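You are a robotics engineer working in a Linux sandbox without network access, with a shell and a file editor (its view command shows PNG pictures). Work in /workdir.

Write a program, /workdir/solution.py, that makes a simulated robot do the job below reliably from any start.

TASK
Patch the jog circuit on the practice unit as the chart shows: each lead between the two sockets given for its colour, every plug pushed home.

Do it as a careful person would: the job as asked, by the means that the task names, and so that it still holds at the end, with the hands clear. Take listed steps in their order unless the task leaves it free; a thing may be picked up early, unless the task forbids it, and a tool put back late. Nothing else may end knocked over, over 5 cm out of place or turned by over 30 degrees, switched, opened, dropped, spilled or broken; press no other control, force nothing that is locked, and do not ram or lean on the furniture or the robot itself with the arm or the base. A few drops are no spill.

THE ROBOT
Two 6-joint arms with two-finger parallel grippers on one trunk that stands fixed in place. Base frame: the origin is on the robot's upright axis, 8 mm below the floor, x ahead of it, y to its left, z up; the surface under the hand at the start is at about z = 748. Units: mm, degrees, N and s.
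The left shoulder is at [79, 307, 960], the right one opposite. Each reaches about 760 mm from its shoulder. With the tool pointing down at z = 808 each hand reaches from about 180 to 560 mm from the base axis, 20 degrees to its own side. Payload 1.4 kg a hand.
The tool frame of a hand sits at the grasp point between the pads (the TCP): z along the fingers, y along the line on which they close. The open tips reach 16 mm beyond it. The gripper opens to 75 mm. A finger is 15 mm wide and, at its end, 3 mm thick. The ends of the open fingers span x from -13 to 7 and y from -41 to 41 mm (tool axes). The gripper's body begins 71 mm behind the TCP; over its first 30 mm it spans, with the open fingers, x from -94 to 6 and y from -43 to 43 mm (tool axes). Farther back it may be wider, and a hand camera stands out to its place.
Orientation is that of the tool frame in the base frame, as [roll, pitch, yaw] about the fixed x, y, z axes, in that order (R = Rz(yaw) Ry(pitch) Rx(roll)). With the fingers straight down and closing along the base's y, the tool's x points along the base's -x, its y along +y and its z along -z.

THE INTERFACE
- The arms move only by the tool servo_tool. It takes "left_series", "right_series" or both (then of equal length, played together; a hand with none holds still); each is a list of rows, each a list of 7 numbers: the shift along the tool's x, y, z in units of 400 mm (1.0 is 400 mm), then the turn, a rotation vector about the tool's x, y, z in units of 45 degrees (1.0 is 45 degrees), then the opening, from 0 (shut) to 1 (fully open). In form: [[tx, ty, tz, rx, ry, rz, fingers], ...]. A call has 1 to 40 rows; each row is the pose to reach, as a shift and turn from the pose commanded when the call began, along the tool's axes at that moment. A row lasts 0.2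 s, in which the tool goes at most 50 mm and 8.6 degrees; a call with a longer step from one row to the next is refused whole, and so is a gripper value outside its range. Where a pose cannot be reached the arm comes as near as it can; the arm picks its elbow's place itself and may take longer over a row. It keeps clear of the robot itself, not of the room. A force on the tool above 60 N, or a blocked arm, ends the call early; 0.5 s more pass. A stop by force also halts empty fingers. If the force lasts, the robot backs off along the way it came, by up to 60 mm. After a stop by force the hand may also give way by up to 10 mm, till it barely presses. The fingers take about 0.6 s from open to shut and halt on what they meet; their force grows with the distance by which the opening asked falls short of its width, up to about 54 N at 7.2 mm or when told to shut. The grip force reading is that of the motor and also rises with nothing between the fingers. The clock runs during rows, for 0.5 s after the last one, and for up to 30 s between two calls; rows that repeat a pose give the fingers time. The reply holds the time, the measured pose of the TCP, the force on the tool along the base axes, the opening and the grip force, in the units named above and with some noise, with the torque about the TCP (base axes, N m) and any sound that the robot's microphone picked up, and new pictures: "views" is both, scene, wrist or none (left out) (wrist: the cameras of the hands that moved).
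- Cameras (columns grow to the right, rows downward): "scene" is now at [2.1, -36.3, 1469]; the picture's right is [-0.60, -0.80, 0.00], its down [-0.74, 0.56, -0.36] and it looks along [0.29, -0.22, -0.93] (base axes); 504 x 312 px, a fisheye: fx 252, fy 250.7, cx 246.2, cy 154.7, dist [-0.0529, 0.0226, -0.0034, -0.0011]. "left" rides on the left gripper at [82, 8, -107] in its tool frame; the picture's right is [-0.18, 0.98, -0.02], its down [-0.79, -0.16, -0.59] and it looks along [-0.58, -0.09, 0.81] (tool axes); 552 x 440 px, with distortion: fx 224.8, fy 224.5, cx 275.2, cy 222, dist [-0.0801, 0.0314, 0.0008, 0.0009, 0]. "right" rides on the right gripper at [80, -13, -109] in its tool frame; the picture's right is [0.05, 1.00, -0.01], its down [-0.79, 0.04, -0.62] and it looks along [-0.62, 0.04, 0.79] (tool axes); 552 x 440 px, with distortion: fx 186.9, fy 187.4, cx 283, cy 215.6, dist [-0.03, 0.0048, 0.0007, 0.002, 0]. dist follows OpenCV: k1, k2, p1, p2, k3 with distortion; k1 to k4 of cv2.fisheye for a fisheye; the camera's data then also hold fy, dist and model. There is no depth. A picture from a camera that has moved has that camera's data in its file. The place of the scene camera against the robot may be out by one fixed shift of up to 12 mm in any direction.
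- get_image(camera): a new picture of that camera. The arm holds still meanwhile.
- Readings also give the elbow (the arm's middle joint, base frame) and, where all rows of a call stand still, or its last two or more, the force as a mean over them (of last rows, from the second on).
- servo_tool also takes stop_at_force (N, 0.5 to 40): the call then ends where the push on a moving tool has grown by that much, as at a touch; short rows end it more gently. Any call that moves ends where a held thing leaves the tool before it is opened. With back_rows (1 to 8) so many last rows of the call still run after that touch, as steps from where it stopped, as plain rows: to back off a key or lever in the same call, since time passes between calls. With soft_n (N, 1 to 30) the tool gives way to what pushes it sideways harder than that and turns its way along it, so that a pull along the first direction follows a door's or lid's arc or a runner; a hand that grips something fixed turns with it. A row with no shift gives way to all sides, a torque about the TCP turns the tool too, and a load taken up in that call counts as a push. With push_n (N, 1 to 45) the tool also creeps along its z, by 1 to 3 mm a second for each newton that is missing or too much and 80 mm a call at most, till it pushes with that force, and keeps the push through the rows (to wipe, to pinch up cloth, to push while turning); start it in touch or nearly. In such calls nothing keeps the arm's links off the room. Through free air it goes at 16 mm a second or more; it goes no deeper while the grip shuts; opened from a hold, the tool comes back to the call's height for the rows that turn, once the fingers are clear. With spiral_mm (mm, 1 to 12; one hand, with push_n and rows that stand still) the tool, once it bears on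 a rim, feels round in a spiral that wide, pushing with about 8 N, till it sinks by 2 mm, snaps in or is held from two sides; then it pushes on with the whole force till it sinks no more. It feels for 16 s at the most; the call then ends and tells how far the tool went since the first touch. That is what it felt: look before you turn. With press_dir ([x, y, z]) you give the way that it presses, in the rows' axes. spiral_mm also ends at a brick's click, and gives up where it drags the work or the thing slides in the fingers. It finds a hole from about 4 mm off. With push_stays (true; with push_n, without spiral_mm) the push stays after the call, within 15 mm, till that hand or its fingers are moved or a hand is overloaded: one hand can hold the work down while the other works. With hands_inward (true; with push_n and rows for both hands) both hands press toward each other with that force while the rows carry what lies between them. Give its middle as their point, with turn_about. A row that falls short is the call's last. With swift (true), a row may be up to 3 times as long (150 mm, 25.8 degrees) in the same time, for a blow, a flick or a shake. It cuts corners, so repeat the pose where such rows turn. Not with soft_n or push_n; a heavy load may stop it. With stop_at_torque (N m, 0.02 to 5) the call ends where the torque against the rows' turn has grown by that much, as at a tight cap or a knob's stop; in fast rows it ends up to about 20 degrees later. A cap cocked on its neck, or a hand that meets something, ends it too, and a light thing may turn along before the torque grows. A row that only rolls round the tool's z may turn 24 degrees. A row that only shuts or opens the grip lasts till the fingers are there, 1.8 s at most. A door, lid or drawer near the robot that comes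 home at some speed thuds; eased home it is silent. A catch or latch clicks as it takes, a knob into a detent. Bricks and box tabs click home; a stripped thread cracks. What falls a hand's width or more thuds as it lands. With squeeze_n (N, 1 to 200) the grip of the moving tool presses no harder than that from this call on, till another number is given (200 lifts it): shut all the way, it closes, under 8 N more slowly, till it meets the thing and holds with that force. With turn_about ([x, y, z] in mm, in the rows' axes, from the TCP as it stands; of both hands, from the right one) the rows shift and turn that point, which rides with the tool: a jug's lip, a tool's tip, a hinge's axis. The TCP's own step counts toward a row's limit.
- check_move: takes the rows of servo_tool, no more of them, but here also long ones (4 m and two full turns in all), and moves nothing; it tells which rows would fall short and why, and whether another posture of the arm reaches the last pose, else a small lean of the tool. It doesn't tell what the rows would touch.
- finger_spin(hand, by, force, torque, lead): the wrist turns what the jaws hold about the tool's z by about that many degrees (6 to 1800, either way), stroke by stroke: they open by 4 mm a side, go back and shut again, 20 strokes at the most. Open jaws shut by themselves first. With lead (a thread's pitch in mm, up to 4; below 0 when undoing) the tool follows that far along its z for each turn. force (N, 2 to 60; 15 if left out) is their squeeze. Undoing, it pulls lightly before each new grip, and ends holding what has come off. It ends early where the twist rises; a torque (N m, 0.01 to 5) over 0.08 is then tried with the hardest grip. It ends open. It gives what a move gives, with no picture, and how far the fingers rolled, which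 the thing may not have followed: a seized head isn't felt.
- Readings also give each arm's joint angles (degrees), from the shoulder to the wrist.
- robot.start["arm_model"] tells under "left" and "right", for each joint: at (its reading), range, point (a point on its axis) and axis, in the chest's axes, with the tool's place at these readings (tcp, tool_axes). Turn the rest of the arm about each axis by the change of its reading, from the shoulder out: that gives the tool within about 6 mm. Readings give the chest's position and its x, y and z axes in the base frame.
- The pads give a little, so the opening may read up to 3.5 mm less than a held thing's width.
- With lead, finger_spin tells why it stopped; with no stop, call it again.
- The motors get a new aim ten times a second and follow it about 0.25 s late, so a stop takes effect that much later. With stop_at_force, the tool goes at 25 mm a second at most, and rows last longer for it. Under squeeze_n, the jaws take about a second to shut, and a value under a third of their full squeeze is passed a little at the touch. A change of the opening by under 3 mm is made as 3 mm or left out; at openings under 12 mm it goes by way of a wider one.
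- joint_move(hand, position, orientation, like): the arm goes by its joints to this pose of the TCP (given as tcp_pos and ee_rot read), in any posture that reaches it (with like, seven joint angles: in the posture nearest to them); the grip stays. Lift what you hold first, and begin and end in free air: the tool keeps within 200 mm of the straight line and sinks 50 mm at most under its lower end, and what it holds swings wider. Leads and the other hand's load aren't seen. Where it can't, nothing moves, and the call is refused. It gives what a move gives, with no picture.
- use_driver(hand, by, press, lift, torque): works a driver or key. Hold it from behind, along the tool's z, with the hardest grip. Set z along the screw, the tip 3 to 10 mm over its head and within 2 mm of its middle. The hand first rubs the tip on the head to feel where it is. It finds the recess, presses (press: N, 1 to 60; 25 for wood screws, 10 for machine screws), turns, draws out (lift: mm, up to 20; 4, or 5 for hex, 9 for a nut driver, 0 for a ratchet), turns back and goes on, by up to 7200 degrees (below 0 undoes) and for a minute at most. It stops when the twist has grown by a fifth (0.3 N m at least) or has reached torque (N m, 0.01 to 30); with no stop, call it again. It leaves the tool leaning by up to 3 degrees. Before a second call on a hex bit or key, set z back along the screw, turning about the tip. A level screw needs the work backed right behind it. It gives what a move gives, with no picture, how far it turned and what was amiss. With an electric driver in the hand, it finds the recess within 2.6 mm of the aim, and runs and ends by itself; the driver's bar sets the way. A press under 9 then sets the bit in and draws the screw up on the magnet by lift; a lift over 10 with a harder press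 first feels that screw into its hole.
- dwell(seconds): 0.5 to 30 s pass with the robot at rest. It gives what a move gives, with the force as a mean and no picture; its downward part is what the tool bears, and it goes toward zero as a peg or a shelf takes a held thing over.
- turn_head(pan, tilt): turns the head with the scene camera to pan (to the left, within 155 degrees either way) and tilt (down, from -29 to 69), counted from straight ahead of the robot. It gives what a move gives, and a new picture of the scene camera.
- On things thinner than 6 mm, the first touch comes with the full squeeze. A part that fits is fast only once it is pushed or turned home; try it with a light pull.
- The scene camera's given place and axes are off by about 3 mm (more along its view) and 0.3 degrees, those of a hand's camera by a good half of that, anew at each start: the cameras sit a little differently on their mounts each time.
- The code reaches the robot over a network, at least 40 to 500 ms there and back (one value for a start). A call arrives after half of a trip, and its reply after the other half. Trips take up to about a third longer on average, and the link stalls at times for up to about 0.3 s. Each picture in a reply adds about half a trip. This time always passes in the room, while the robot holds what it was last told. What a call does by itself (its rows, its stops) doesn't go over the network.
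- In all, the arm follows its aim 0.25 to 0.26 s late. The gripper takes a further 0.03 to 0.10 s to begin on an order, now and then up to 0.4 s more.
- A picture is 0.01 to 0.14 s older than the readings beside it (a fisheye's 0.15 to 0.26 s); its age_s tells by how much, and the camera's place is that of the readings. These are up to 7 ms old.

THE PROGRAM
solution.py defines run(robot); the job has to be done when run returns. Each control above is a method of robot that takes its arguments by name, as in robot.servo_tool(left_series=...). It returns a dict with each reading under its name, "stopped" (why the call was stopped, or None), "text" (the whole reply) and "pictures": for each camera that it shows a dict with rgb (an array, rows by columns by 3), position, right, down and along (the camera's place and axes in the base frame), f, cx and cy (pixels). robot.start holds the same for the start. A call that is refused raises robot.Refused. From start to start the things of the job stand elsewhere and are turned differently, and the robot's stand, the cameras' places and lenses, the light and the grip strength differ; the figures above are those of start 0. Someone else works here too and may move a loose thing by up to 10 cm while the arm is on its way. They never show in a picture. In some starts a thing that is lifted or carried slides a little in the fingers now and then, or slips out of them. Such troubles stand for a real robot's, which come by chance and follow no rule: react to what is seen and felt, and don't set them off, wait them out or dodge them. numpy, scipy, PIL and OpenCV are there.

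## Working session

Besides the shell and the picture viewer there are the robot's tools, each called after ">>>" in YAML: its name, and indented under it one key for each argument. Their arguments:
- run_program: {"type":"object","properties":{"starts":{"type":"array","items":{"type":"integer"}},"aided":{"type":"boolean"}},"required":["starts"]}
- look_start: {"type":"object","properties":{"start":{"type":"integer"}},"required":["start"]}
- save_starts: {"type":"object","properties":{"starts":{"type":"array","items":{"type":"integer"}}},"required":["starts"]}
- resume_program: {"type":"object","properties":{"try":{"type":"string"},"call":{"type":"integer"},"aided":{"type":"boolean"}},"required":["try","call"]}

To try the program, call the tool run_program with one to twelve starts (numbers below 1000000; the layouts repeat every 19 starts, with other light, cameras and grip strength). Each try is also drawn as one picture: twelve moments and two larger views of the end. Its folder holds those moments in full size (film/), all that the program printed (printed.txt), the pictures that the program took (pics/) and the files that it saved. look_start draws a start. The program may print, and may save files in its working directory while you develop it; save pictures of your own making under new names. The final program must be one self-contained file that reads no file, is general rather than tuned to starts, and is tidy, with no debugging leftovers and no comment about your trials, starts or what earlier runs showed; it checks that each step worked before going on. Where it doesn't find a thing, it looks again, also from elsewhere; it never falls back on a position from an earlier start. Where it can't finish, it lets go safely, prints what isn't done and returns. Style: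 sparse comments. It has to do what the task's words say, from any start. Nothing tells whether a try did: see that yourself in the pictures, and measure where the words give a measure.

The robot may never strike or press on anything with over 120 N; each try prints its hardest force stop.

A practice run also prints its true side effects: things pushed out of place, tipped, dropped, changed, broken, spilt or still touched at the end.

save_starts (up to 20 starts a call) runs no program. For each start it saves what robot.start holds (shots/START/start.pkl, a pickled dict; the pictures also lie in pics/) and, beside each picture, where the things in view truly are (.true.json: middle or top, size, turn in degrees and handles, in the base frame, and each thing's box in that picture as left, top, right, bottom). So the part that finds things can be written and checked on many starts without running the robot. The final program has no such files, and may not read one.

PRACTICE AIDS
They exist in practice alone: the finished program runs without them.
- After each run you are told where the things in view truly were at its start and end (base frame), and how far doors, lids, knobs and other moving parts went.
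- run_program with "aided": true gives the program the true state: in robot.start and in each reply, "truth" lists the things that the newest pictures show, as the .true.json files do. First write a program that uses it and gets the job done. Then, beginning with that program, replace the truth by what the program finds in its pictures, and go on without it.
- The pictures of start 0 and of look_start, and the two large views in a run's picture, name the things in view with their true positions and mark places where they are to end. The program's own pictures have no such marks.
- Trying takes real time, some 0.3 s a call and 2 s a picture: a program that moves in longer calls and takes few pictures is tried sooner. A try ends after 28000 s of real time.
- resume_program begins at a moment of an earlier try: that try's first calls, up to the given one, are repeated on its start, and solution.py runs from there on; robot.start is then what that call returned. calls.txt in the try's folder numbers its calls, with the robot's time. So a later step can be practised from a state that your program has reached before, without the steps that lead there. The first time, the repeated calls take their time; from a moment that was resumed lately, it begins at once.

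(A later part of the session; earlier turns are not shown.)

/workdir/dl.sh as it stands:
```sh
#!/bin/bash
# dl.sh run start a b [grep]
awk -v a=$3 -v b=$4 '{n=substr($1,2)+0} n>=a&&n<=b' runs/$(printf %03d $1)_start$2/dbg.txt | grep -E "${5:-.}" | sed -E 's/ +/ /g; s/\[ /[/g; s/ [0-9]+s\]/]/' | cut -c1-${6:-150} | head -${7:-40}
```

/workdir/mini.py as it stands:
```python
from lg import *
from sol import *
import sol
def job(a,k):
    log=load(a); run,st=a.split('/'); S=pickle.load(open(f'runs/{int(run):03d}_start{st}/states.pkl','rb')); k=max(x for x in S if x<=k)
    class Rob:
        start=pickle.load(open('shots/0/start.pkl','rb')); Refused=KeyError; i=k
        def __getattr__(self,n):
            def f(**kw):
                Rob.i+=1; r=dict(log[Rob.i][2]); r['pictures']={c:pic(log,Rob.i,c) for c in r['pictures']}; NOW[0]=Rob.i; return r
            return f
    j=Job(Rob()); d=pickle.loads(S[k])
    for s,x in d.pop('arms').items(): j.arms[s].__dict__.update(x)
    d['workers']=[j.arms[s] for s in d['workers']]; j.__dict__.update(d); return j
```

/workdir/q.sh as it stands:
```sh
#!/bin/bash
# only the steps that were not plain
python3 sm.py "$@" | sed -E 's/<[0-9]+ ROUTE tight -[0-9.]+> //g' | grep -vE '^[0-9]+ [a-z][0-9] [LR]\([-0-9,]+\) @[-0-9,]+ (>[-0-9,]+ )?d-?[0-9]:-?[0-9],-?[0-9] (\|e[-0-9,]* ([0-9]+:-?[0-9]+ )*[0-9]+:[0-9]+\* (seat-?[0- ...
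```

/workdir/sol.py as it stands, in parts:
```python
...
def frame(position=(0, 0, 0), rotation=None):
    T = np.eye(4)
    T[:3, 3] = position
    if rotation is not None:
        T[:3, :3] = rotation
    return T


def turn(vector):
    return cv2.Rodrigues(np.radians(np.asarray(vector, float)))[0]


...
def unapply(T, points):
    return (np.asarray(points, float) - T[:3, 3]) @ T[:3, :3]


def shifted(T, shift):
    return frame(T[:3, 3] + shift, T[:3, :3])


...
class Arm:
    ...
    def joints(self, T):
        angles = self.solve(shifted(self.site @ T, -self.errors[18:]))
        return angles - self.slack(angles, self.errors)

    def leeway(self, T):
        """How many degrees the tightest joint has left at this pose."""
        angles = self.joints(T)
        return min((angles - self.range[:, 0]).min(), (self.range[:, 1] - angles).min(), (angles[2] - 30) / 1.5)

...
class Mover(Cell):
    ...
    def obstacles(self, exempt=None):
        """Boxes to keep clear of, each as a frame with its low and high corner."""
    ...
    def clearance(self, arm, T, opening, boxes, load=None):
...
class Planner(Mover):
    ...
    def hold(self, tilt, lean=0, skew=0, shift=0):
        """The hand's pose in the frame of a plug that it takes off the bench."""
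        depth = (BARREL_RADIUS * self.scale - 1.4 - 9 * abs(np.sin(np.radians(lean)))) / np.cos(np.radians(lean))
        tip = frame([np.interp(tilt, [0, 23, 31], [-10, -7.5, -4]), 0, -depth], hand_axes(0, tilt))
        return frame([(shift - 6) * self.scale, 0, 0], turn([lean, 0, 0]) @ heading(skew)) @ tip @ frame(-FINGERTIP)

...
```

>>> run_program:
  starts: [57,58,59,61,62,63,64,70,73,54]
  aided: true

```text
start 57: the program ran to its end; ended at 1032 s after 395 calls; force stops 0; side effects: none; picture: runs/038_start57/film.png
truly, at the start (base frame, mm): red practice lead middle [665.0, 104.0, 750.0]; red practice plug middle [533.0, 101.0, 754.0], turned 80.0 degrees; red practice plug middle [541.0, 150.0, 754.0], turned 80.0 degrees; yellow practice lead middle [369.0, -19.0, 750.0]; yellow practice plug middle [364.0, 114.0, 754.0], turned -9.0 degrees; yellow practice plug middle [413.0, 106.0, 754.0], turned -9.0 degrees; green practice plug middle [513.0, -447.0, 754.0], turned -119.0 degrees; blue practice lead middle [370.0, -211.0, 750.0]; blue practice plug middle [362.0, -344.0, 754.0], turned 8.0 degrees; blue practice plug middle [412.0, -337.0, 754.0], turned 8.0 degrees; practice start button middle [531.0, -301.0, 852.0], slid to -0.0 (shut 0.0, open 3.0); practice stop button middle [533.0, -222.0, 852.0], slid to -0.0 (shut 0.0, open 3.0); practice unit middle [520.0, -143.0, 810.0], turned -92.0 degrees; folded blue work t-shirt middle [560.0, 385.0, 776.0], turned -91.0 degrees; folded blue work t-shirt middle [567.0, 376.0, 757.0], turned -94.0 degrees
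truly, at the end (base frame, mm): red practice lead middle [348.0, -79.0, 780.0]; red practice plug middle [445.0, -200.0, 802.0], turned -92.0 degrees; yellow practice lead middle [329.0, -264.0, 759.0]; yellow practice plug middle [444.0, -239.0, 802.0], turned -91.0 degrees; yellow practice plug middle [442.0, -279.0, 802.0], turned -92.0 degrees; green practice lead middle [353.0, -175.0, 784.0]; green practice plug middle [441.0, -318.0, 802.0], turned 88.0 degrees; blue practice lead middle [368.0, -96.0, 784.0]; blue practice plug middle [449.0, -81.0, 802.0], turned 88.0 degrees; blue practice plug middle [451.0, -2.0, 802.0], turned 89.0 degrees; red coil middle [152.0, -747.0, 774.0], turned 126.0 degrees; practice start button middle [531.0, -301.0, 852.0], slid to -0.0 (shut 0.0, open 3.0); folded blue work t-shirt middle [560.0, 385.0, 776.0], turned -91.0 degrees; practice stop button middle [533.0, -222.0, 852.0], slid to -0.0 (shut 0.0, open 3.0); folded blue work t-shirt middle [567.0, 376.0, 757.0], turned -94.0 degrees
truly, parts that move: practice start button slides from 0 (shut) to 3 (open) mm: -0 at the start, -0 to -0 on the way, -0 at the end; practice stop button slides from 0 (shut) to 3 (open) mm: -0 at the start, -0 to -0 on the way, -0 at the end
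[0, 1, 2, 3, 6, 7, 8, 9] 0
All eight plugs are home.

start 58: the program ran to its end; ended at 801 s after 372 calls; force stops 0; side effects: none; picture: runs/038_start58/film.png
truly, at the start (base frame, mm): red practice lead middle [628.0, 266.0, 752.0]; red practice plug middle [497.0, 240.0, 755.0], turned 76.0 degrees; yellow practice lead middle [352.0, 163.0, 752.0]; yellow practice plug middle [326.0, 291.0, 755.0], turned 1.0 degrees; yellow practice plug middle [376.0, 291.0, 755.0], turned 1.0 degrees; green practice lead middle [581.0, -210.0, 752.0]; green practice plug middle [451.0, -196.0, 755.0], turned -85.0 degrees; green practice plug middle [456.0, -246.0, 755.0], turned -85.0 degrees; blue practice lead middle [327.0, -30.0, 744.0]; blue practice plug middle [370.0, -152.0, 755.0], turned 32.0 degrees; blue practice plug middle [412.0, -125.0, 755.0], turned 33.0 degrees; practice start button middle [525.0, -121.0, 844.0], slid to -0.0 (shut 0.0, open 3.0); practice stop button middle [524.0, -50.0, 844.0], slid to -0.0 (shut 0.0, open 3.0); folded blue work t-shirt middle [483.0, 573.0, 778.0], turned -83.0 degrees; practice unit middle [509.0, 22.0, 806.0], turned -89.0 degrees; folded blue work t-shirt middle [491.0, 565.0, 759.0], turned -86.0 degrees
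truly, at the end (base frame, mm): red practice lead middle [347.0, 78.0, 779.0]; red practice plug middle [444.0, -33.0, 798.0], turned -90.0 degrees; yellow practice lead middle [336.0, -91.0, 752.0]; yellow practice plug middle [445.0, -69.0, 798.0], turned -89.0 degrees; yellow practice plug middle [446.0, -104.0, 798.0], turned -89.0 degrees; green practice lead middle [350.0, -17.0, 781.0]; green practice plug middle [445.0, -140.0, 798.0], turned 90.0 degrees; blue practice lead middle [338.0, 82.0, 764.0]; blue practice plug middle [443.0, 74.0, 798.0], turned 91.0 degrees; red coil middle [314.0, -637.0, 774.0], turned 135.0 degrees; folded blue work t-shirt middle [483.0, 573.0, 778.0], turned -83.0 degrees; folded blue work t-shirt middle [491.0, 565.0, 759.0], turned -86.0 degrees
truly, parts that move: practice start button slides from 0 (shut) to 3 (open) mm: -0 at the start, -0 to -0 on the way, -0 at the end; practice stop button slides from 0 (shut) to 3 (open) mm: -0 at the start, -0 to -0 on the way, -0 at the end
[0, 1, 2, 3, 6, 7, 8, 9] 0
All eight plugs are home.

start 59: the program ran to its end; ended at 753 s after 362 calls; force stops 0; side effects: none; picture: runs/038_start59/film.png
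truly, at the start (base frame, mm): red practice lead middle [641.0, 255.0, 751.0]; red practice plug middle [512.0, 230.0, 754.0], turned 114.0 degrees; yellow practice lead middle [449.0, 77.0, 751.0]; yellow practice plug middle [411.0, 193.0, 754.0], turned 20.0 degrees; yellow practice plug middle [458.0, 210.0, 754.0], turned 20.0 degrees; green practice lead middle [596.0, -389.0, 751.0]; green practice plug middle [482.0, -325.0, 754.0], turned -108.0 degrees; green practice plug middle [466.0, -373.0, 754.0], turned -108.0 degrees; blue practice lead middle [418.0, -169.0, 751.0]; blue practice plug middle [374.0, -292.0, 754.0], turned -9.0 degrees; blue practice plug middle [423.0, -299.0, 754.0], turned -9.0 degrees; red coil middle [150.0, -732.0, 775.0], turned -178.0 degrees; practice unit middle [526.0, -88.0, 806.0], turned -92.0 degrees
truly, at the end (base frame, mm): red practice lead middle [366.0, -27.0, 777.0]; red practice plug middle [457.0, -140.0, 798.0], turned -93.0 degrees; red practice plug middle [466.0, 78.0, 798.0], turned -92.0 degrees; yellow practice lead middle [347.0, -186.0, 753.0]; yellow practice plug middle [455.0, -176.0, 798.0], turned -92.0 degrees; yellow practice plug middle [454.0, -212.0, 798.0], turned 87.0 degrees; green practice lead middle [361.0, -117.0, 782.0]; green practice plug middle [462.0, 6.0, 798.0], turned 87.0 degrees; green practice plug middle [452.0, -249.0, 798.0], turned 87.0 degrees; blue practice lead middle [428.0, -14.0, 773.0]; blue practice plug middle [462.0, -31.0, 798.0], turned 87.0 degrees; blue practice plug middle [465.0, 42.0, 798.0], turned 87.0 degrees; red coil middle [150.0, -732.0, 775.0], turned -178.0 degrees; folded blue work t-shirt middle [588.0, 462.0, 777.0], turned -92.0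 degrees; practice start button middle [534.0, -234.0, 845.0], slid to -0.0 (shut 0.0, open 3.0); folded blue work t-shirt middle [595.0, 453.0, 757.0], turned -95.0 degrees
truly, parts that move: practice stop button slides from 0 (shut) to 3 (open) mm: -0 at the start, -0 to -0 on the way, -0 at the end; practice start button slides from 0 (shut) to 3 (open) mm: -0 at the start, -0 to -0 on the way, -0 at the end
[0, 1, 2, 3, 6, 7, 8, 9] 0
All eight plugs are home.

start 61: the program ran to its end; ended at 1018 s after 456 calls; force stops 0; side effects: none; picture: runs/038_start61/film.png
truly, at the start (base frame, mm): red practice lead middle [726.0, 348.0, 743.0]; yellow practice lead middle [420.0, 60.0, 743.0]; yellow practice plug middle [393.0, 186.0, 746.0], turned 1.0 degrees; yellow practice plug middle [443.0, 187.0, 746.0], turned 1.0 degrees; green practice lead middle [706.0, -278.0, 743.0]; blue practice lead middle [467.0, -142.0, 743.0]; blue practice plug middle [436.0, -268.0, 746.0], turned -3.0 degrees; blue practice plug middle [486.0, -270.0, 746.0], turned -3.0 degrees; red coil middle [287.0, -701.0, 766.0], turned -166.0 degrees; folded blue work t-shirt middle [583.0, 527.0, 769.0], turned -88.0 degrees; folded blue work t-shirt middle [591.0, 519.0, 750.0], turned -90.0 degrees
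truly, at the end (base frame, mm): red practice lead middle [412.0, 88.0, 772.0]; red practice plug middle [500.0, -27.0, 789.0], turned -96.0 degrees; yellow practice lead middle [439.0, -73.0, 769.0]; yellow practice plug middle [497.0, -62.0, 789.0], turned -95.0 degrees; yellow practice plug middle [493.0, -97.0, 789.0], turned -95.0 degrees; green practice lead middle [408.0, -2.0, 774.0]; green practice plug middle [512.0, 113.0, 788.0], turned 85.0 degrees; green practice plug middle [491.0, -132.0, 789.0], turned 84.0 degrees; blue practice lead middle [399.0, 126.0, 757.0]; blue practice plug middle [509.0, 78.0, 789.0], turned 85.0 degrees; blue practice plug middle [516.0, 147.0, 789.0], turned -95.0 degrees; red coil middle [287.0, -701.0, 766.0], turned -166.0 degrees; folded blue work t-shirt middle [583.0, 527.0, 769.0], turned -88.0 degrees; folded blue work t-shirt middle [591.0, 519.0, 750.0], turned -90.0 degrees
truly, parts that move: practice stop button slides from 0 (shut) to 3 (open) mm: -0 at the start, -0 to -0 on the way, -0 at the end; practice start button slides from 0 (shut) to 3 (open) mm: -0 at the start, -0 to -0 on the way, -0 at the end
[0, 1, 2, 3, 6, 7, 8, 9] 0
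All eight plugs are home.

start 62: the program ran to its end; ended at 1038 s after 457 calls; force stops 0; side effects: none; picture: runs/038_start62/film.png
truly, at the start (base frame, mm): red practice lead middle [607.0, 572.0, 751.0]; red practice plug middle [495.0, 499.0, 755.0], turned 112.0 degrees; red practice plug middle [476.0, 546.0, 755.0], turned 112.0 degrees; yellow practice lead middle [421.0, 362.0, 751.0]; yellow practice plug middle [377.0, 488.0, 755.0], turned 9.0 degrees; yellow practice plug middle [426.0, 496.0, 755.0], turned 9.0 degrees; green practice lead middle [653.0, -52.0, 751.0]; green practice plug middle [521.0, -35.0, 755.0], turned -86.0 degrees; green practice plug middle [524.0, -85.0, 755.0], turned -86.0 degrees; blue practice lead middle [351.0, 219.0, 749.0]; blue practice plug middle [399.0, 94.0, 755.0], turned 32.0 degrees; blue practice plug middle [441.0, 120.0, 755.0], turned 32.0 degrees; red coil middle [234.0, -411.0, 776.0], turned 150.0 degrees; practice start button middle [608.0, 78.0, 855.0], slid to -0.0 (shut 0.0, open 3.0)
truly, at the end (base frame, mm): red practice lead middle [384.0, 265.0, 785.0]; red practice plug middle [502.0, 162.0, 803.0], turned -81.0 degrees; yellow practice lead middle [398.0, 131.0, 783.0]; yellow practice plug middle [509.0, 122.0, 803.0], turned -80.0 degrees; yellow practice plug middle [515.0, 82.0, 803.0], turned 99.0 degrees; green practice lead middle [408.0, 166.0, 790.0]; green practice plug middle [473.0, 322.0, 803.0], turned 99.0 degrees; green practice plug middle [522.0, 42.0, 803.0], turned 99.0 degrees; blue practice lead middle [362.0, 306.0, 766.0]; blue practice plug middle [481.0, 282.0, 803.0], turned 99.0 degrees; blue practice plug middle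 [467.0, 362.0, 803.0], turned 101.0 degrees; red coil middle [234.0, -411.0, 776.0], turned 150.0 degrees
truly, parts that move: practice start button slides from 0 (shut) to 3 (open) mm: -0 at the start, -0 to -0 on the way, -0 at the end; practice stop button slides from 0 (shut) to 3 (open) mm: -0 at the start, -0 to -0 on the way, -0 at the end
[0, 1, 2, 3, 6, 7, 8, 9] 0
All eight plugs are home.

start 63: the program ran to its end; ended at 969 s after 408 calls; force stops 0; side effects: none; picture: runs/038_start63/film.png
truly, at the start (base frame, mm): red practice lead middle [494.0, 423.0, 745.0]; red practice plug middle [362.0, 395.0, 749.0], turned 88.0 degrees; red practice plug middle [364.0, 445.0, 749.0], turned 88.0 degrees; yellow practice lead middle [341.0, 174.0, 745.0]; yellow practice plug middle [357.0, 307.0, 749.0], turned -18.0 degrees; yellow practice plug middle [405.0, 292.0, 749.0], turned -18.0 degrees; green practice lead middle [613.0, -113.0, 745.0]; green practice plug middle [483.0, -82.0, 749.0], turned -92.0 degrees; green practice plug middle [481.0, -132.0, 749.0], turned -92.0 degrees; blue practice lead middle [379.0, 30.0, 745.0]; blue practice plug middle [342.0, -99.0, 749.0], turned -5.0 degrees; blue practice plug middle [392.0, -104.0, 749.0], turned -5.0 degrees; red coil middle [199.0, -468.0, 771.0], turned 135.0 degrees; practice unit middle [510.0, 174.0, 807.0], turned -87.0 degrees; practice stop button middle [531.0, 93.0, 851.0], slid to -0.0 (shut 0.0, open 3.0); practice start button middle [535.0, 11.0, 851.0], slid to -0.0 (shut 0.0, open 3.0)
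truly, at the end (base frame, mm): red practice lead middle [332.0, 227.0, 778.0]; red practice plug middle [438.0, 109.0, 799.0], turned -87.0 degrees; yellow practice lead middle [335.0, 87.0, 767.0]; yellow practice plug middle [441.0, 68.0, 798.0], turned -87.0 degrees; yellow practice plug middle [442.0, 27.0, 799.0], turned -87.0 degrees; green practice lead middle [345.0, 125.0, 784.0]; green practice plug middle [429.0, 272.0, 798.0], turned 93.0 degrees; green practice plug middle [444.0, -14.0, 799.0], turned 93.0 degrees; blue practice lead middle [326.0, 257.0, 760.0]; blue practice plug middle [431.0, 231.0, 799.0], turned 93.0 degrees; blue practice plug middle [427.0, 313.0, 799.0], turned 93.0 degrees; red coil middle [199.0, -468.0, 771.0], turned 135.0 degrees; folded blue work t-shirt middle [506.0, 710.0, 771.0], turned -87.0 degrees; folded blue work t-shirt middle [514.0, 701.0, 752.0], turned -90.0 degrees
truly, parts that move: practice stop button slides from 0 (shut) to 3 (open) mm: -0 at the start, -0 to -0 on the way, -0 at the end; practice start button slides from 0 (shut) to 3 (open) mm: -0 at the start, -0 to -0 on the way, -0 at the end
[0, 1, 2, 3, 6, 7, 8, 9] 0
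All eight plugs are home.

start 64: the program ran to its end; ended at 946 s after 430 calls; force stops 0; side effects: none; picture: runs/038_start64/film.png
truly, at the start (base frame, mm): red practice lead middle [603.0, 357.0, 736.0]; red practice plug middle [495.0, 293.0, 740.0], turned 118.0 degrees; red practice plug middle [471.0, 337.0, 740.0], turned 118.0 degrees; yellow practice lead middle [411.0, 39.0, 737.0]; yellow practice plug middle [374.0, 164.0, 740.0], turned 6.0 degrees; yellow practice plug middle [424.0, 169.0, 740.0], turned 6.0 degrees; green practice lead middle [600.0, -184.0, 736.0]; green practice plug middle [468.0, -203.0, 740.0], turned -57.0 degrees; green practice plug middle [495.0, -245.0, 740.0], turned -57.0 degrees; blue practice lead middle [321.0, -48.0, 734.0]; blue practice plug middle [367.0, -171.0, 740.0], turned 31.0 degrees; blue practice plug middle [409.0, -145.0, 740.0], turned 31.0 degrees; practice start button middle [527.0, -128.0, 833.0], slid to -0.0 (shut 0.0, open 3.0); practice stop button middle [537.0, -54.0, 833.0], slid to -0.0 (shut 0.0, open 3.0); practice unit middle [533.0, 22.0, 793.0], turned -98.0 degrees
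truly, at the end (base frame, mm): red practice lead middle [385.0, 96.0, 763.0]; red practice plug middle [456.0, -24.0, 785.0], turned -99.0 degrees; yellow practice lead middle [407.0, -71.0, 765.0]; yellow practice plug middle [452.0, -61.0, 785.0], turned -98.0 degrees; yellow practice plug middle [447.0, -98.0, 785.0], turned -98.0 degrees; green practice lead middle [370.0, 7.0, 767.0]; green practice plug middle [478.0, 124.0, 785.0], turned 83.0 degrees; green practice plug middle [442.0, -135.0, 785.0], turned 82.0 degrees; blue practice lead middle [369.0, 159.0, 757.0]; blue practice plug middle [473.0, 87.0, 785.0], turned 81.0 degrees; red coil middle [192.0, -607.0, 759.0], turned 136.0 degrees; folded blue work t-shirt middle [550.0, 555.0, 763.0], turned -89.0 degrees; folded blue work t-shirt middle [558.0, 546.0, 743.0], turned -92.0 degrees
truly, parts that move: practice start button slides from 0 (shut) to 3 (open) mm: -0 at the start, -0 to -0 on the way, -0 at the end; practice stop button slides from 0 (shut) to 3 (open) mm: -0 at the start, -0 to -0 on the way, -0 at the end
[0, 1, 2, 3, 6, 7, 8, 9] 0
All eight plugs are home.

start 70: the program ran to its end; ended at 790 s after 350 calls; force stops 0; side effects: none; picture: runs/038_start70/film.png
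truly, at the start (base frame, mm): red practice lead middle [493.0, 229.0, 745.0]; red practice plug middle [357.0, 230.0, 749.0], turned 67.0 degrees; red practice plug middle [376.0, 276.0, 749.0], turned 67.0 degrees; yellow practice lead middle [282.0, 18.0, 746.0]; yellow practice plug middle [306.0, 150.0, 749.0], turned -21.0 degrees; yellow practice plug middle [353.0, 132.0, 749.0], turned -21.0 degrees; green practice lead middle [645.0, -309.0, 745.0]; green practice plug middle [515.0, -281.0, 749.0], turned -91.0 degrees; green practice plug middle [514.0, -331.0, 749.0], turned -91.0 degrees; blue practice lead middle [323.0, -74.0, 745.0]; blue practice plug middle [360.0, -202.0, 749.0], turned 27.0 degrees; blue practice plug middle [404.0, -179.0, 749.0], turned 27.0 degrees; practice stop button middle [561.0, -95.0, 849.0], slid to -0.0 (shut 0.0, open 3.0); practice start button middle [574.0, -175.0, 849.0], slid to -0.0 (shut 0.0, open 3.0); practice unit middle [533.0, -18.0, 806.0], turned -81.0 degrees
truly, at the end (base frame, mm): red practice lead middle [346.0, 21.0, 780.0]; red practice plug middle [470.0, -89.0, 798.0], turned -82.0 degrees; yellow practice lead middle [362.0, -185.0, 768.0]; yellow practice plug middle [476.0, -129.0, 798.0], turned -81.0 degrees; yellow practice plug middle [482.0, -169.0, 798.0], turned -81.0 degrees; green practice lead middle [376.0, -83.0, 779.0]; green practice plug middle [444.0, 70.0, 798.0], turned 99.0 degrees; green practice plug middle [488.0, -208.0, 798.0], turned 98.0 degrees; blue practice lead middle [330.0, 53.0, 768.0]; blue practice plug middle [451.0, 30.0, 798.0], turned 99.0 degrees; blue practice plug middle [438.0, 110.0, 798.0], turned 99.0 degrees; folded blue work t-shirt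 middle [430.0, 497.0, 771.0], turned -83.0 degrees; folded blue work t-shirt middle [439.0, 490.0, 752.0], turned -85.0 degrees; red coil middle [182.0, -689.0, 771.0], turned -130.0 degrees
truly, parts that move: practice stop button slides from 0 (shut) to 3 (open) mm: -0 at the start, -0 to -0 on the way, -0 at the end; practice start button slides from 0 (shut) to 3 (open) mm: -0 at the start, -0 to -0 on the way, -0 at the end
[0, 1, 2, 3, 6, 7, 8, 9] 0
All eight plugs are home.

start 73: the program ran to its end; ended at 1413 s after 534 calls; force stops 0; side effects: none; picture: runs/038_start73/film.png
truly, at the start (base frame, mm): red practice lead middle [253.0, 672.0, 749.0]; red practice plug middle [243.0, 545.0, 753.0], turned 170.0 degrees; red practice plug middle [194.0, 554.0, 753.0], turned 170.0 degrees; yellow practice lead middle [316.0, 258.0, 749.0]; yellow practice plug middle [204.0, 328.0, 753.0], turned 49.0 degrees; yellow practice plug middle [240.0, 363.0, 753.0], turned 41.0 degrees; green practice lead middle [646.0, 261.0, 749.0]; green practice plug middle [545.0, 174.0, 753.0], turned -17.0 degrees; green practice plug middle [593.0, 160.0, 753.0], turned -17.0 degrees; blue practice lead middle [382.0, 279.0, 750.0]; blue practice plug middle [426.0, 158.0, 753.0], turned 30.0 degrees; blue practice plug middle [467.0, 179.0, 753.0], turned 30.0 degrees; red coil middle [610.0, -386.0, 773.0], turned -146.0 degrees; practice unit middle [421.0, 407.0, 804.0], turned -33.0 degrees; practice start button middle [550.0, 340.0, 843.0], slid to -0.0 (shut 0.0, open 3.0); wiring chart middle [594.0, 529.0, 882.0], turned -40.0 degrees
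truly, at the end (base frame, mm): red practice lead middle [372.0, 419.0, 833.0]; red practice plug middle [430.0, 322.0, 796.0], turned -33.0 degrees; yellow practice lead middle [407.0, 190.0, 773.0]; yellow practice plug middle [460.0, 302.0, 796.0], turned -33.0 degrees; green practice lead middle [646.0, 261.0, 749.0]; green practice plug middle [545.0, 174.0, 753.0], turned -17.0 degrees; green practice plug middle [593.0, 160.0, 753.0], turned -17.0 degrees; blue practice lead middle [296.0, 366.0, 771.0]; blue practice plug middle [339.0, 382.0, 796.0], turned 147.0 degrees; blue practice plug middle [278.0, 421.0, 797.0], turned 147.0 degrees; practice unit middle [421.0, 407.0, 804.0], turned -33.0 degrees; practice start button middle [550.0, 340.0, 843.0], slid to -0.0 (shut 0.0, open 3.0); wiring chart middle [594.0, 529.0, 882.0], turned -40.0 degrees; folded blue work t-shirt middle [47.0, 757.0, 775.0], turned -46.0 degrees; folded blue work t-shirt middle [59.0, 756.0, 756.0], turned -48.0 degrees; red coil middle [610.0, -386.0, 773.0], turned -146.0 degrees
truly, parts that move: practice start button slides from 0 (shut) to 3 (open) mm: -0 at the start, -0 to -0 on the way, -0 at the end; practice stop button slides from 0 (shut) to 3 (open) mm: -0 at the start, -0 to -0 on the way, -0 at the end
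[1, 3, 6, 7, 8] 6
Not done: the green lead, the red lead. Last trouble: no red plug is to be had.

start 54: the program ran to its end; ended at 1271 s after 517 calls; force stops 0; side effects: none; picture: runs/038_start54/film.png
truly, at the start (base frame, mm): red practice lead middle [253.0, 672.0, 749.0]; red practice plug middle [243.0, 545.0, 753.0], turned 170.0 degrees; red practice plug middle [194.0, 554.0, 753.0], turned 170.0 degrees; yellow practice lead middle [316.0, 258.0, 749.0]; yellow practice plug middle [204.0, 328.0, 753.0], turned 49.0 degrees; yellow practice plug middle [240.0, 363.0, 753.0], turned 41.0 degrees; green practice lead middle [646.0, 261.0, 749.0]; green practice plug middle [593.0, 160.0, 753.0], turned -17.0 degrees; blue practice lead middle [382.0, 279.0, 750.0]; blue practice plug middle [426.0, 158.0, 753.0], turned 30.0 degrees; blue practice plug middle [467.0, 179.0, 753.0], turned 30.0 degrees; practice unit middle [421.0, 407.0, 804.0], turned -33.0 degrees; practice stop button middle [489.0, 379.0, 843.0], slid to -0.0 (shut 0.0, open 3.0); red coil middle [610.0, -386.0, 773.0], turned -146.0 degrees; practice start button middle [550.0, 340.0, 843.0], slid to -0.0 (shut 0.0, open 3.0); wiring chart middle [594.0, 529.0, 882.0], turned -40.0 degrees
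truly, at the end (base frame, mm): red practice lead middle [293.0, 366.0, 787.0]; red practice plug middle [207.0, 435.0, 753.0], turned -16.0 degrees; red practice plug middle [429.0, 323.0, 796.0], turned -34.0 degrees; yellow practice lead middle [411.0, 187.0, 774.0]; yellow practice plug middle [489.0, 282.0, 796.0], turned -34.0 degrees; yellow practice plug middle [459.0, 302.0, 796.0], turned -34.0 degrees; green practice lead middle [646.0, 261.0, 749.0]; green practice plug middle [545.0, 174.0, 753.0], turned -17.0 degrees; blue practice lead middle [296.0, 367.0, 775.0]; blue practice plug middle [339.0, 385.0, 796.0], turned 145.0 degrees; blue practice plug middle [279.0, 426.0, 796.0], turned 145.0 degrees; practice unit middle [422.0, 410.0, 804.0], turned -34.0 degrees; practice stop button middle [491.0, 380.0, 843.0], slid to -0.0 (shut 0.0, open 3.0); practice start button middle [550.0, 339.0, 843.0], slid to -0.0 (shut 0.0, open 3.0); wiring chart middle [594.0, 529.0, 882.0], turned -40.0 degrees; folded blue work t-shirt middle [47.0, 757.0, 775.0], turned -46.0 degrees
truly, parts that move: practice stop button slides from 0 (shut) to 3 (open) mm: -0 at the start, -0 to -0 on the way, -0 at the end; practice start button slides from 0 (shut) to 3 (open) mm: -0 at the start, -0 to -0 on the way, -0 at the end
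[1, 3, 6, 7, 8] 6
Not done: the green lead, the red lead. Last trouble: no hand reaches socket 1 from the left.
```

```bash
cd /workdir; ./q.sh 38 | grep -v "^$" | cut -c1-200 | awk '/start(73|54)/{p=0;next} /==/{p=1} p' ; python3 sm.py 38/73 | cut -c1-330; python3 sm.py 38/54 | cut -c1-330
```

```text
== 038_start57
== 038_start58
306 g2 R(28,0,0,6) @-34,-146,46 >-76,-188,45 <306 NOTE draw [ 23. -82.]> 
325 g2 R(31,0,0,0) @-2,-239,14 d-2:0,0 |e-3,-1,0 12:-3 |e-3,-1,0 9:10* seats 
== 038_start59
== 038_start61
34 y7 R(37,0,0,0) @-135,143,96 d-0:-3,-1 |e1,-2,0 12:-1 |e0,-2,0 12:-1 |e0,-1,0 12:6 15:11* seat0.3 
237 r0 L(31,0,14,0) @-70,166,-113 d-0:-2,-1 |e-2,1,1 12:-2 |e-2,1,1 |e-2,1,0 12:-2 |e-2,0,1 12:5 15:10* seat0.0 
== 038_start62
234 r6 L(0,0,155,6) @-48,183,-51 >-73,213,-49 <234 NOTE draw [29. 80.]> 
384 g2 L(31,0,0,0) @-56,-273,-28 d-2:1,-1 |e-3,3,-1 12:-2 |e-2,2,-1 12:-2 |e-2,2,-1 12:-2 |e-3,2,-1 12:8 14:12* seats S! seat0.7 seat0.8 seat0.9 seat0.7 
== 038_start63
237 r6 L(0,0,180,6) @-39,193,-52 >-64,224,-52 <237 NOTE draw [-7. 49.]> 
== 038_start64
56 y8 R(31,0,0,0) @-67,107,98 d-4:4,0 d-4:-3,1 |e2,1,-1 12:15* seat1.1 
131 b1 R(0,0,180,6) @-41,-166,-49 >-116,-88,-46 <131 NOTE draw [-37. 156.]> 
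241 r6 L(0,0,180,6) @-57,131,-49 >-119,219,-64 <241 NOTE draw [-12. 119.]> 
319 g9 R(31,0,0,0) @-94,-202,120 d-3:1,0 |e-2,0,1 12:-3 |e-2,0,1 12:10* seat0.6 
365 g2 R(28,0,0,6) @-21,-175,46 >-70,-207,14 <365 NOTE draw [  4. -50.]> 
385 g2 R(37,0,0,0) @-12,-234,24 d-3:0,2 |e-1,-1,-1 |e-2,-1,-1 11:12* seats 
== 038_start70
82 y7 R(31,0,0,0) @-143,198,57 d1:-2,0 |e-1,-1,0 11:13* seat1.0 <113 NOTE raised [ 10. -13.]> 

== 038_start73<19 ROUTE tight -12> <19 ROUTE tight -12> S! 
24 b3 L(14,0,0,0) @-145,-134,-117 >-95,-20,-90 d-1:0,0 
45 y7 L(31,0,-27,0) @-81,121,73 d-1:0,0 |e-3,0,2 12:7 13:10* seat1.3 
70 y8 L(31,16,-27,0) @-133,128,64 d1:-1,-1 |e-2,-1,1 12:3 16:11* seat-0.3 
110 b3 L(31,0,0,0) @-112,-50,-84 d-1:1,0 |e-1,0,1 11:13* seat0.7 S! 
137 b1 L(26,0,0,0) @-106,-157,-112 d-1:2,-1 |e-1,1,1 12:13* seat0.6 
168 r0 L(14,0,180,0) @65,277,-158 >-95,-200,0 d3:2,-1 S! 
209 r6 L(31,0,0,0) @-91,-192,6 S! d-1:0,2 |e1,0,-2 12:10 19:11 seat-3.2 seat-2.4 
244 r6 L(31,'again') @-16,-55,0 |e1,-1,1 9:13* seat1.6 <256 ROUTE tight -12> seat1.2 <262 NOTE haul 250 6 9> 
262 r6 L(31,'again') @-16,-55,0 <275 heard: pop']> <276 NOTE pulled 14> |e0,0,0 12:-0 |e-1,-1,0 12:12* seat0.6 <324 ROUTE tight -5.13> 
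326 r0 None(None) @190,172,128 <326 ROUTE tight -7.39> seat0.1 <327 NOTE haul 250 6 9> 
327 r6 L(31,'again') @-16,-55,0 <340 heard: pop']> <342 NOTE pulled 13> |e0,0,0 11:13* seat0.8 <379 ROUTE tight -1.4> 
381 r0 L(42,26,202,14) @186,174,132 >-70,-240,15 <382 the red plug is not where it was> <382 ROUTE tight -11.25> <386 ROUTE tight -1.1> 
388 r0 L(42,26,202,14) @184,175,133 >-70,-240,15 <389 the red plug is not where it was> <389 ROUTE tight -9.93> <393 ROUTE tight -1.09> 
395 r0 None(None) @183,175,133 <395 ROUTE tight -3.96> seat0.7 <396 NOTE haul 250 6 9> 
396 r6 L(31,'again') @-16,-55,0 <409 heard: pop']> <410 NOTE pulled 15> |e-1,0,0 11:12* seat0.7 seat0.6 <452 NOTE haul 250 6 9> 
452 r6 L(31,'again') @-16,-55,0 <466 heard: pop']> <466 NOTE pulled 13> |e0,0,0 12:9 10:13* seat1.3 <510 no red plug is to be had> <517 no red plug is to be had> <524 no red plug is to be had> <531 no red plug is to be had> 

== 038_start54<10 ROUTE tight -2.28> S! S! 
23 b3 L(14,0,0,0) @-148,-137,-117 >-95,-20,-90 d-3:2,1 
41 y7 L(31,0,-27,0) @-83,122,71 d-1:-2,-1 |e-5,-2,3 12:-5 |e-5,-2,3 12:4 14:7* seat0.1 
81 y8 L(31,16,-27,0) @-134,133,64 d2:-4,1 d2:-1,1 |e-5,-3,3 12:1 19:11* seat-0.7 
124 b3 L(31,0,0,0) @-136,-71,-99 d-2:0,0 |e-1,1,1 12:-1 |e-1,1,1 12:7 15:11* seat-0.5 S! 
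170 b1 L(26,0,14,0) @-105,-150,-110 d-2:0,0 |e-1,2,1 12:8 14:12* seat-0.8 
206 r0 L(14,0,180,0) @64,280,-158 >-95,-200,0 d2:1,1 S! S! S! 
249 r6 L(31,8,0,0) @-83,-184,7 d0:-4,-1 d0:-2,1 |e0,-1,0 12:8 19:9 seat-2.6 seat-3.5 
291 r6 L(31,'again') @-17,-56,0 |e0,-1,0 12:10 14:13* seat0.4 S! S! seat0.4 <318 NOTE haul 250 6 9> 
318 r6 L(31,'again') @-17,-56,0 <335 heard: pop']> <335 NOTE pulled 16> |e0,-1,0 12:8 15:12* seat-0.5 
383 r0 L(23,16,-27,0) @40,268,104 <385 the red plug is not where it was> <390 NOTE raised [ 21. -48.]> 
390 r0 L(23,0,0,0) @33,270,72 d9:0,0 |e7,5,-5 12:8 |e7,5,-4 12:9 |e8,5,-5 12:9 |e7,5,-5 12:9 |e8,5,-4 12:9 |e7,5,-5 12:9 |e8,5,-4 12:9 <488 left hand out of reach, appr> <488 the left hand did not get where it should> <489 left hand out of reach, appr> <490 left hand out of reach, appr> <settle> S! <499 no hand reaches socket 1 
```

View /workdir/runs/038_start54/film.png

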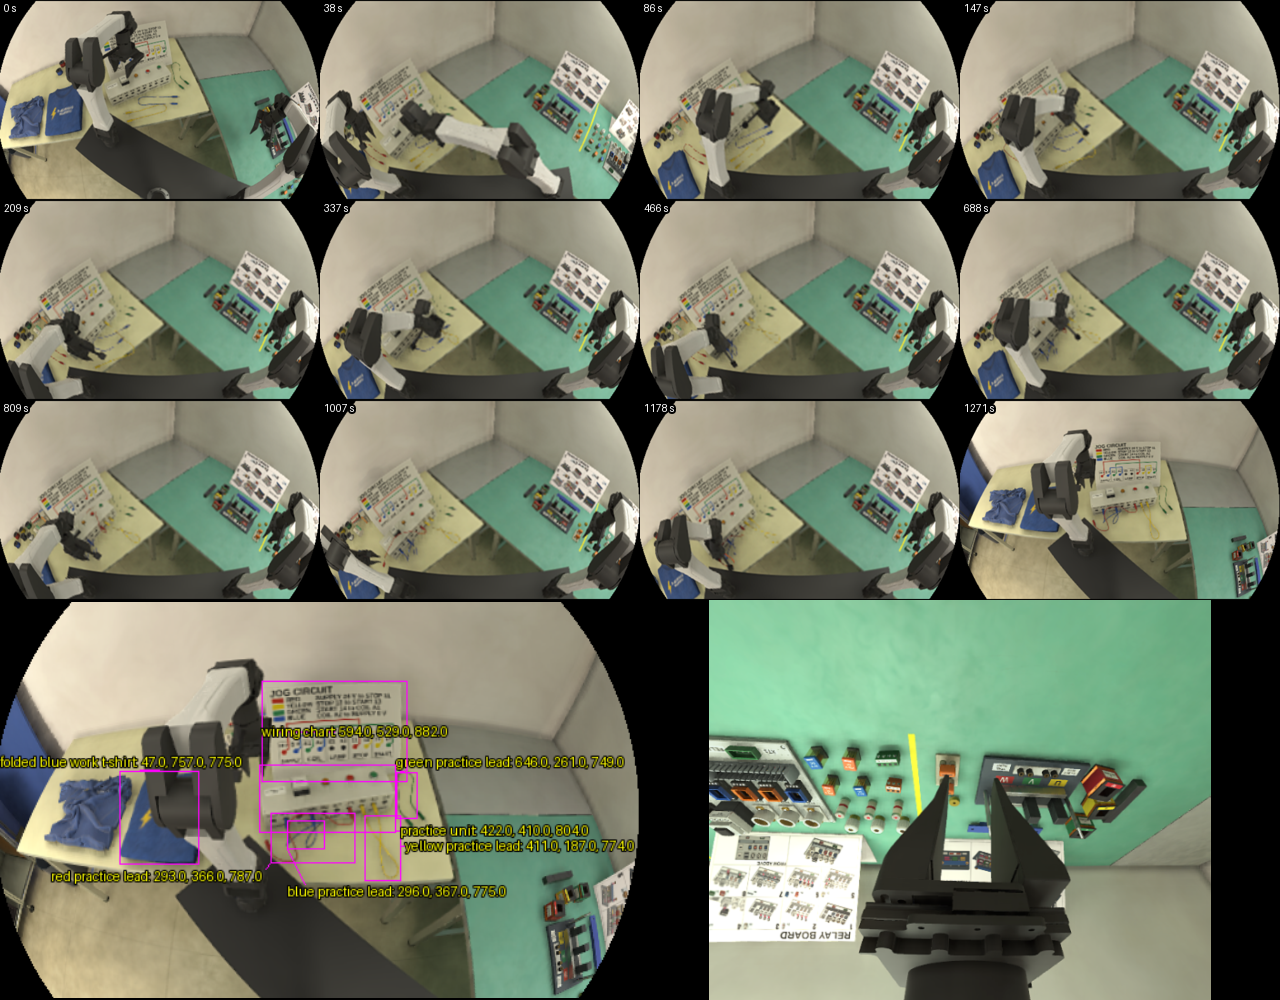

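```bash
cd /workdir && cat > t40.py <<'EOF'
from mini import *
sol.dbg=lambda *a:None
for a,k in (('38/54',206),('38/54',499),('38/73',168)):
    j=job(a,k); arm=j.arms['left']; print(a,k,unapply(j.unit,arm.base),j.state[:5],[w.side for w in j.workers],arm.errors[:6])
    for tilt in (19,23,26):
        for roll in (0,-24,24):
            seat=j.seat(0)@frame(rotation=turn([roll,0,0])); o=[]
            for sh in ([-1,0,0],[-20,0,0],[-35,0,20]):
                T=shifted(seat@j.hold(tilt),sh); o+=[round(arm.leeway(T)),round(j.clearance(arm,T,14,j.obstacles(0)))]
            print(tilt,roll,o,arm.joints(T).round())
print(arm.range.T)
EOF
python3 t40.py; ./dl.sh 38 54 486 499 . 260 12
```

```text
38/54 206 [-232.2  232.7  210.6] [382.3 364.7 749.7  56.4   0.9] ['left', 'right'] [-0.1 -0.8 -0.2  6.8  0.3 -5.3]
19 0 [21, 2, 17, -3, 18, -11] [-36. -22. 157.  21.  96.  25.]
19 -24 [18, -23, 14, -38, 14, -48] [-64. -21. 161.  17.  64.   6.]
19 24 [31, -3, 28, 8, 28, 22] [-15.  -3. 147.  31. 120.  42.]
23 0 [17, 5, 14, -6, 15, -13] [-34. -26. 160.  19.  98.  26.]
23 -24 [14, -29, 10, -31, 11, -48] [-64. -27. 164.  15.  64.   7.]
23 24 [28, 0, 25, 2, 25, 17] [-13.  -6. 150.  29. 123.  43.]
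26 0 [15, 3, 12, -7, 13, -15] [-33. -30. 162.  18. 100.  26.]
26 -24 [11, -26, 7, -26, 8, -46] [-64. -30. 167.  13.  64.   8.]
26 24 [25, 1, 23, -4, 23, 13] [-11.  -8. 152.  27. 125.  44.]
38/54 499 [-239.6  224.7  214.2] [381.5 367.2 746.1  55.    0.9] ['left', 'right'] [-0.3 -0.1 -0.6  6.7  0.2 -5. ]
19 0 [21, 2, 18, -5, 18, -13] [-37. -21. 157.  20.  95.  21.]
19 -24 [19, -15, 15, -30, 15, -42] [-64. -19. 160.  17.  64.   3.]
19 24 [31, -3, 27, 8, 27, 19] [-16.  -4. 148.  29. 120.  39.]
23 0 [18, 3, 14, -8, 15, -16] [-36. -26. 160.  18.  97.  22.]
23 -24 [15, -22, 11, -29, 12, -49] [-65. -24. 163.  14.  64.   5.]
23 24 [27, 0, 24, 1, 25, 13] [-14.  -6. 150.  26. 123.  40.]
26 0 [15, 1, 12, -9, 13, -17] [-35. -29. 162.  16.  98.  23.]
26 -24 [12, -24, 9, -24, 9, -44] [-65. -28. 166.  12.  64.   6.]
26 24 [25, -2, 22, -4, 23, 10] [-13.  -8. 152.  24. 124.  40.]
38/73 168 [-231.7  232.6  209.2] [381.4 366.8 750.7  56.8   0.9] ['left', 'right'] [-0.5 -1.1  0.4  6.1  0.4 -5.1]
19 0 [21, 2, 18, -1, 18, -9] [-36. -22. 157.  22.  96.  24.]
19 -24 [18, -15, 14, -31, 14, -43] [-64. -21. 161.  18.  64.   5.]
19 24 [31, -2, 28, 8, 28, 23] [-15.  -3. 147.  31. 120.  43.]
23 0 [17, 4, 14, -4, 15, -12] [-34. -27. 160.  20.  98.  26.]
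23 -24 [14, -21, 10, -30, 11, -47] [-65. -27. 164.  16.  64.   7.]
23 24 [28, 0, 25, 3, 26, 18] [-12.  -6. 149.  29. 123.  44.]
26 0 [15, 4, 12, -5, 13, -13] [-33. -30. 162.  19. 100.  26.]
26 -24 [11, -25, 8, -26, 9, -46] [-65. -31. 166.  14.  64.   8.]
26 24 [25, 1, 23, -3, 24, 15] [-11.  -8. 151.  27. 125.  44.]
[[-148.  -88.    2.  -88.    2. -118.]
 [ 173.  118.  175.   88.  178.  118.]]
[486] face none [-175. 181.1 144.7]
[486] press -2 -1.44 [4.3 25.5 3.4] [-5. 3.3 3.1] False 0.0 [0.4 -0.1 -0.3] False err [13 9 -5 4 -1]
[488] REPLY ["left hand out of reach, approached as far as the arm can: row 2 (row 2: the arm would meet the robot's body; short by 13.0 mm and 0.0 degrees)"]
[488] TROUBLE the left hand did not get where it should
[489] REPLY ["left hand out of reach, approached as far as the arm can: row 1 (row 1: the arm would meet the robot's body; short by 8.0 mm and 0.0 degrees)"]
[490] REPLY ["left hand out of reach, approached as far as the arm can: row 1 (row 1: the arm would meet the robot's body; short by 8.0 mm and 0.0 degrees)"]
[494] NOTE settle [-0.1 0.3 -0.1 -0. -0.1 -0.1]
[495] SURPRISE [7.1 -0.5 1.3 -0.1 -1.1 0.4] 89.13 (22, 22, 0.05108371037001239)
[495] face left (22, 22) [7.1 -0.5 1.2 -0.1 -1.1 0.4] 0.09 [380.4 367.4 746. 55. ] 925.2
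[496] face left (9, 9) [-2.4 0.8 -0.4 -0.4 0.2 0.3] 5.62 [382. 366.2 746. 54.9] 925.19
[496] survey red [-51.2 194. 5.9 12.7 0.1] 0.92 err [-3 3 0 -5 0]
[498] face left (10, 10) [0.3 2. 1.4 -0. 0.3 0.5] 6.7 [381.6 366.8 746.1 54.9] 925.18
```

```bash
cd /workdir && cat mm.py | head -20; awk '$1>=200 && $1<=250' runs/038_start54/calls.txt | cut -c1-60 | head -3; ./dl.sh 38 54 200 250 'face|survey|carry' 110 60 | awk '{printf "%s %s; ", $1,$2}'; python3 mm.py 3 38/54 203 204 245 246 247 248
```

```text
from lg import *
import sys
cols=int(sys.argv[1]); ims=[]
for a in sys.argv[2:]:
    if '/' in a: log=load(a); continue
    i=int(a)
    while not log[i][2]['pictures']: i-=1
    cam=list(log[i][2]['pictures'])[0]; im=pic(log,i,cam)['rgb']
    if cam!='scene': im=im[::-1,::-1].copy()
    cv2.putText(im,f'{i} {cam[0]}',(5,25),0,0.9,(255,0,255),2); ims.append(im)
if cols>3: ims=[cv2.resize(i,None,fx=3/cols,fy=3/cols,interpolation=cv2.INTER_AREA) for i in ims]
save('/workdir/v/m.png',ims,cols)
200 503.3 s servo_tool
201 504.5 s servo_tool
202 506.4 s servo_tool
[202] face; [203] survey; [203] survey; [205] face; [214] carry; [215] carry; [216] carry; [217] carry; [218] carry; [219] carry; [220] carry; [221] carry; [222] carry; [223] carry; [224] carry; [225] carry; [226] carry; [227] carry; [228] carry; [229] carry; [235] face; [236] face; [239] face; [240] face; [243] face; [244] face; [245] face; [246] face; [246] survey; [246] survey; [246] survey; [247] face; [248] face; [249] face; [250] face; 
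```

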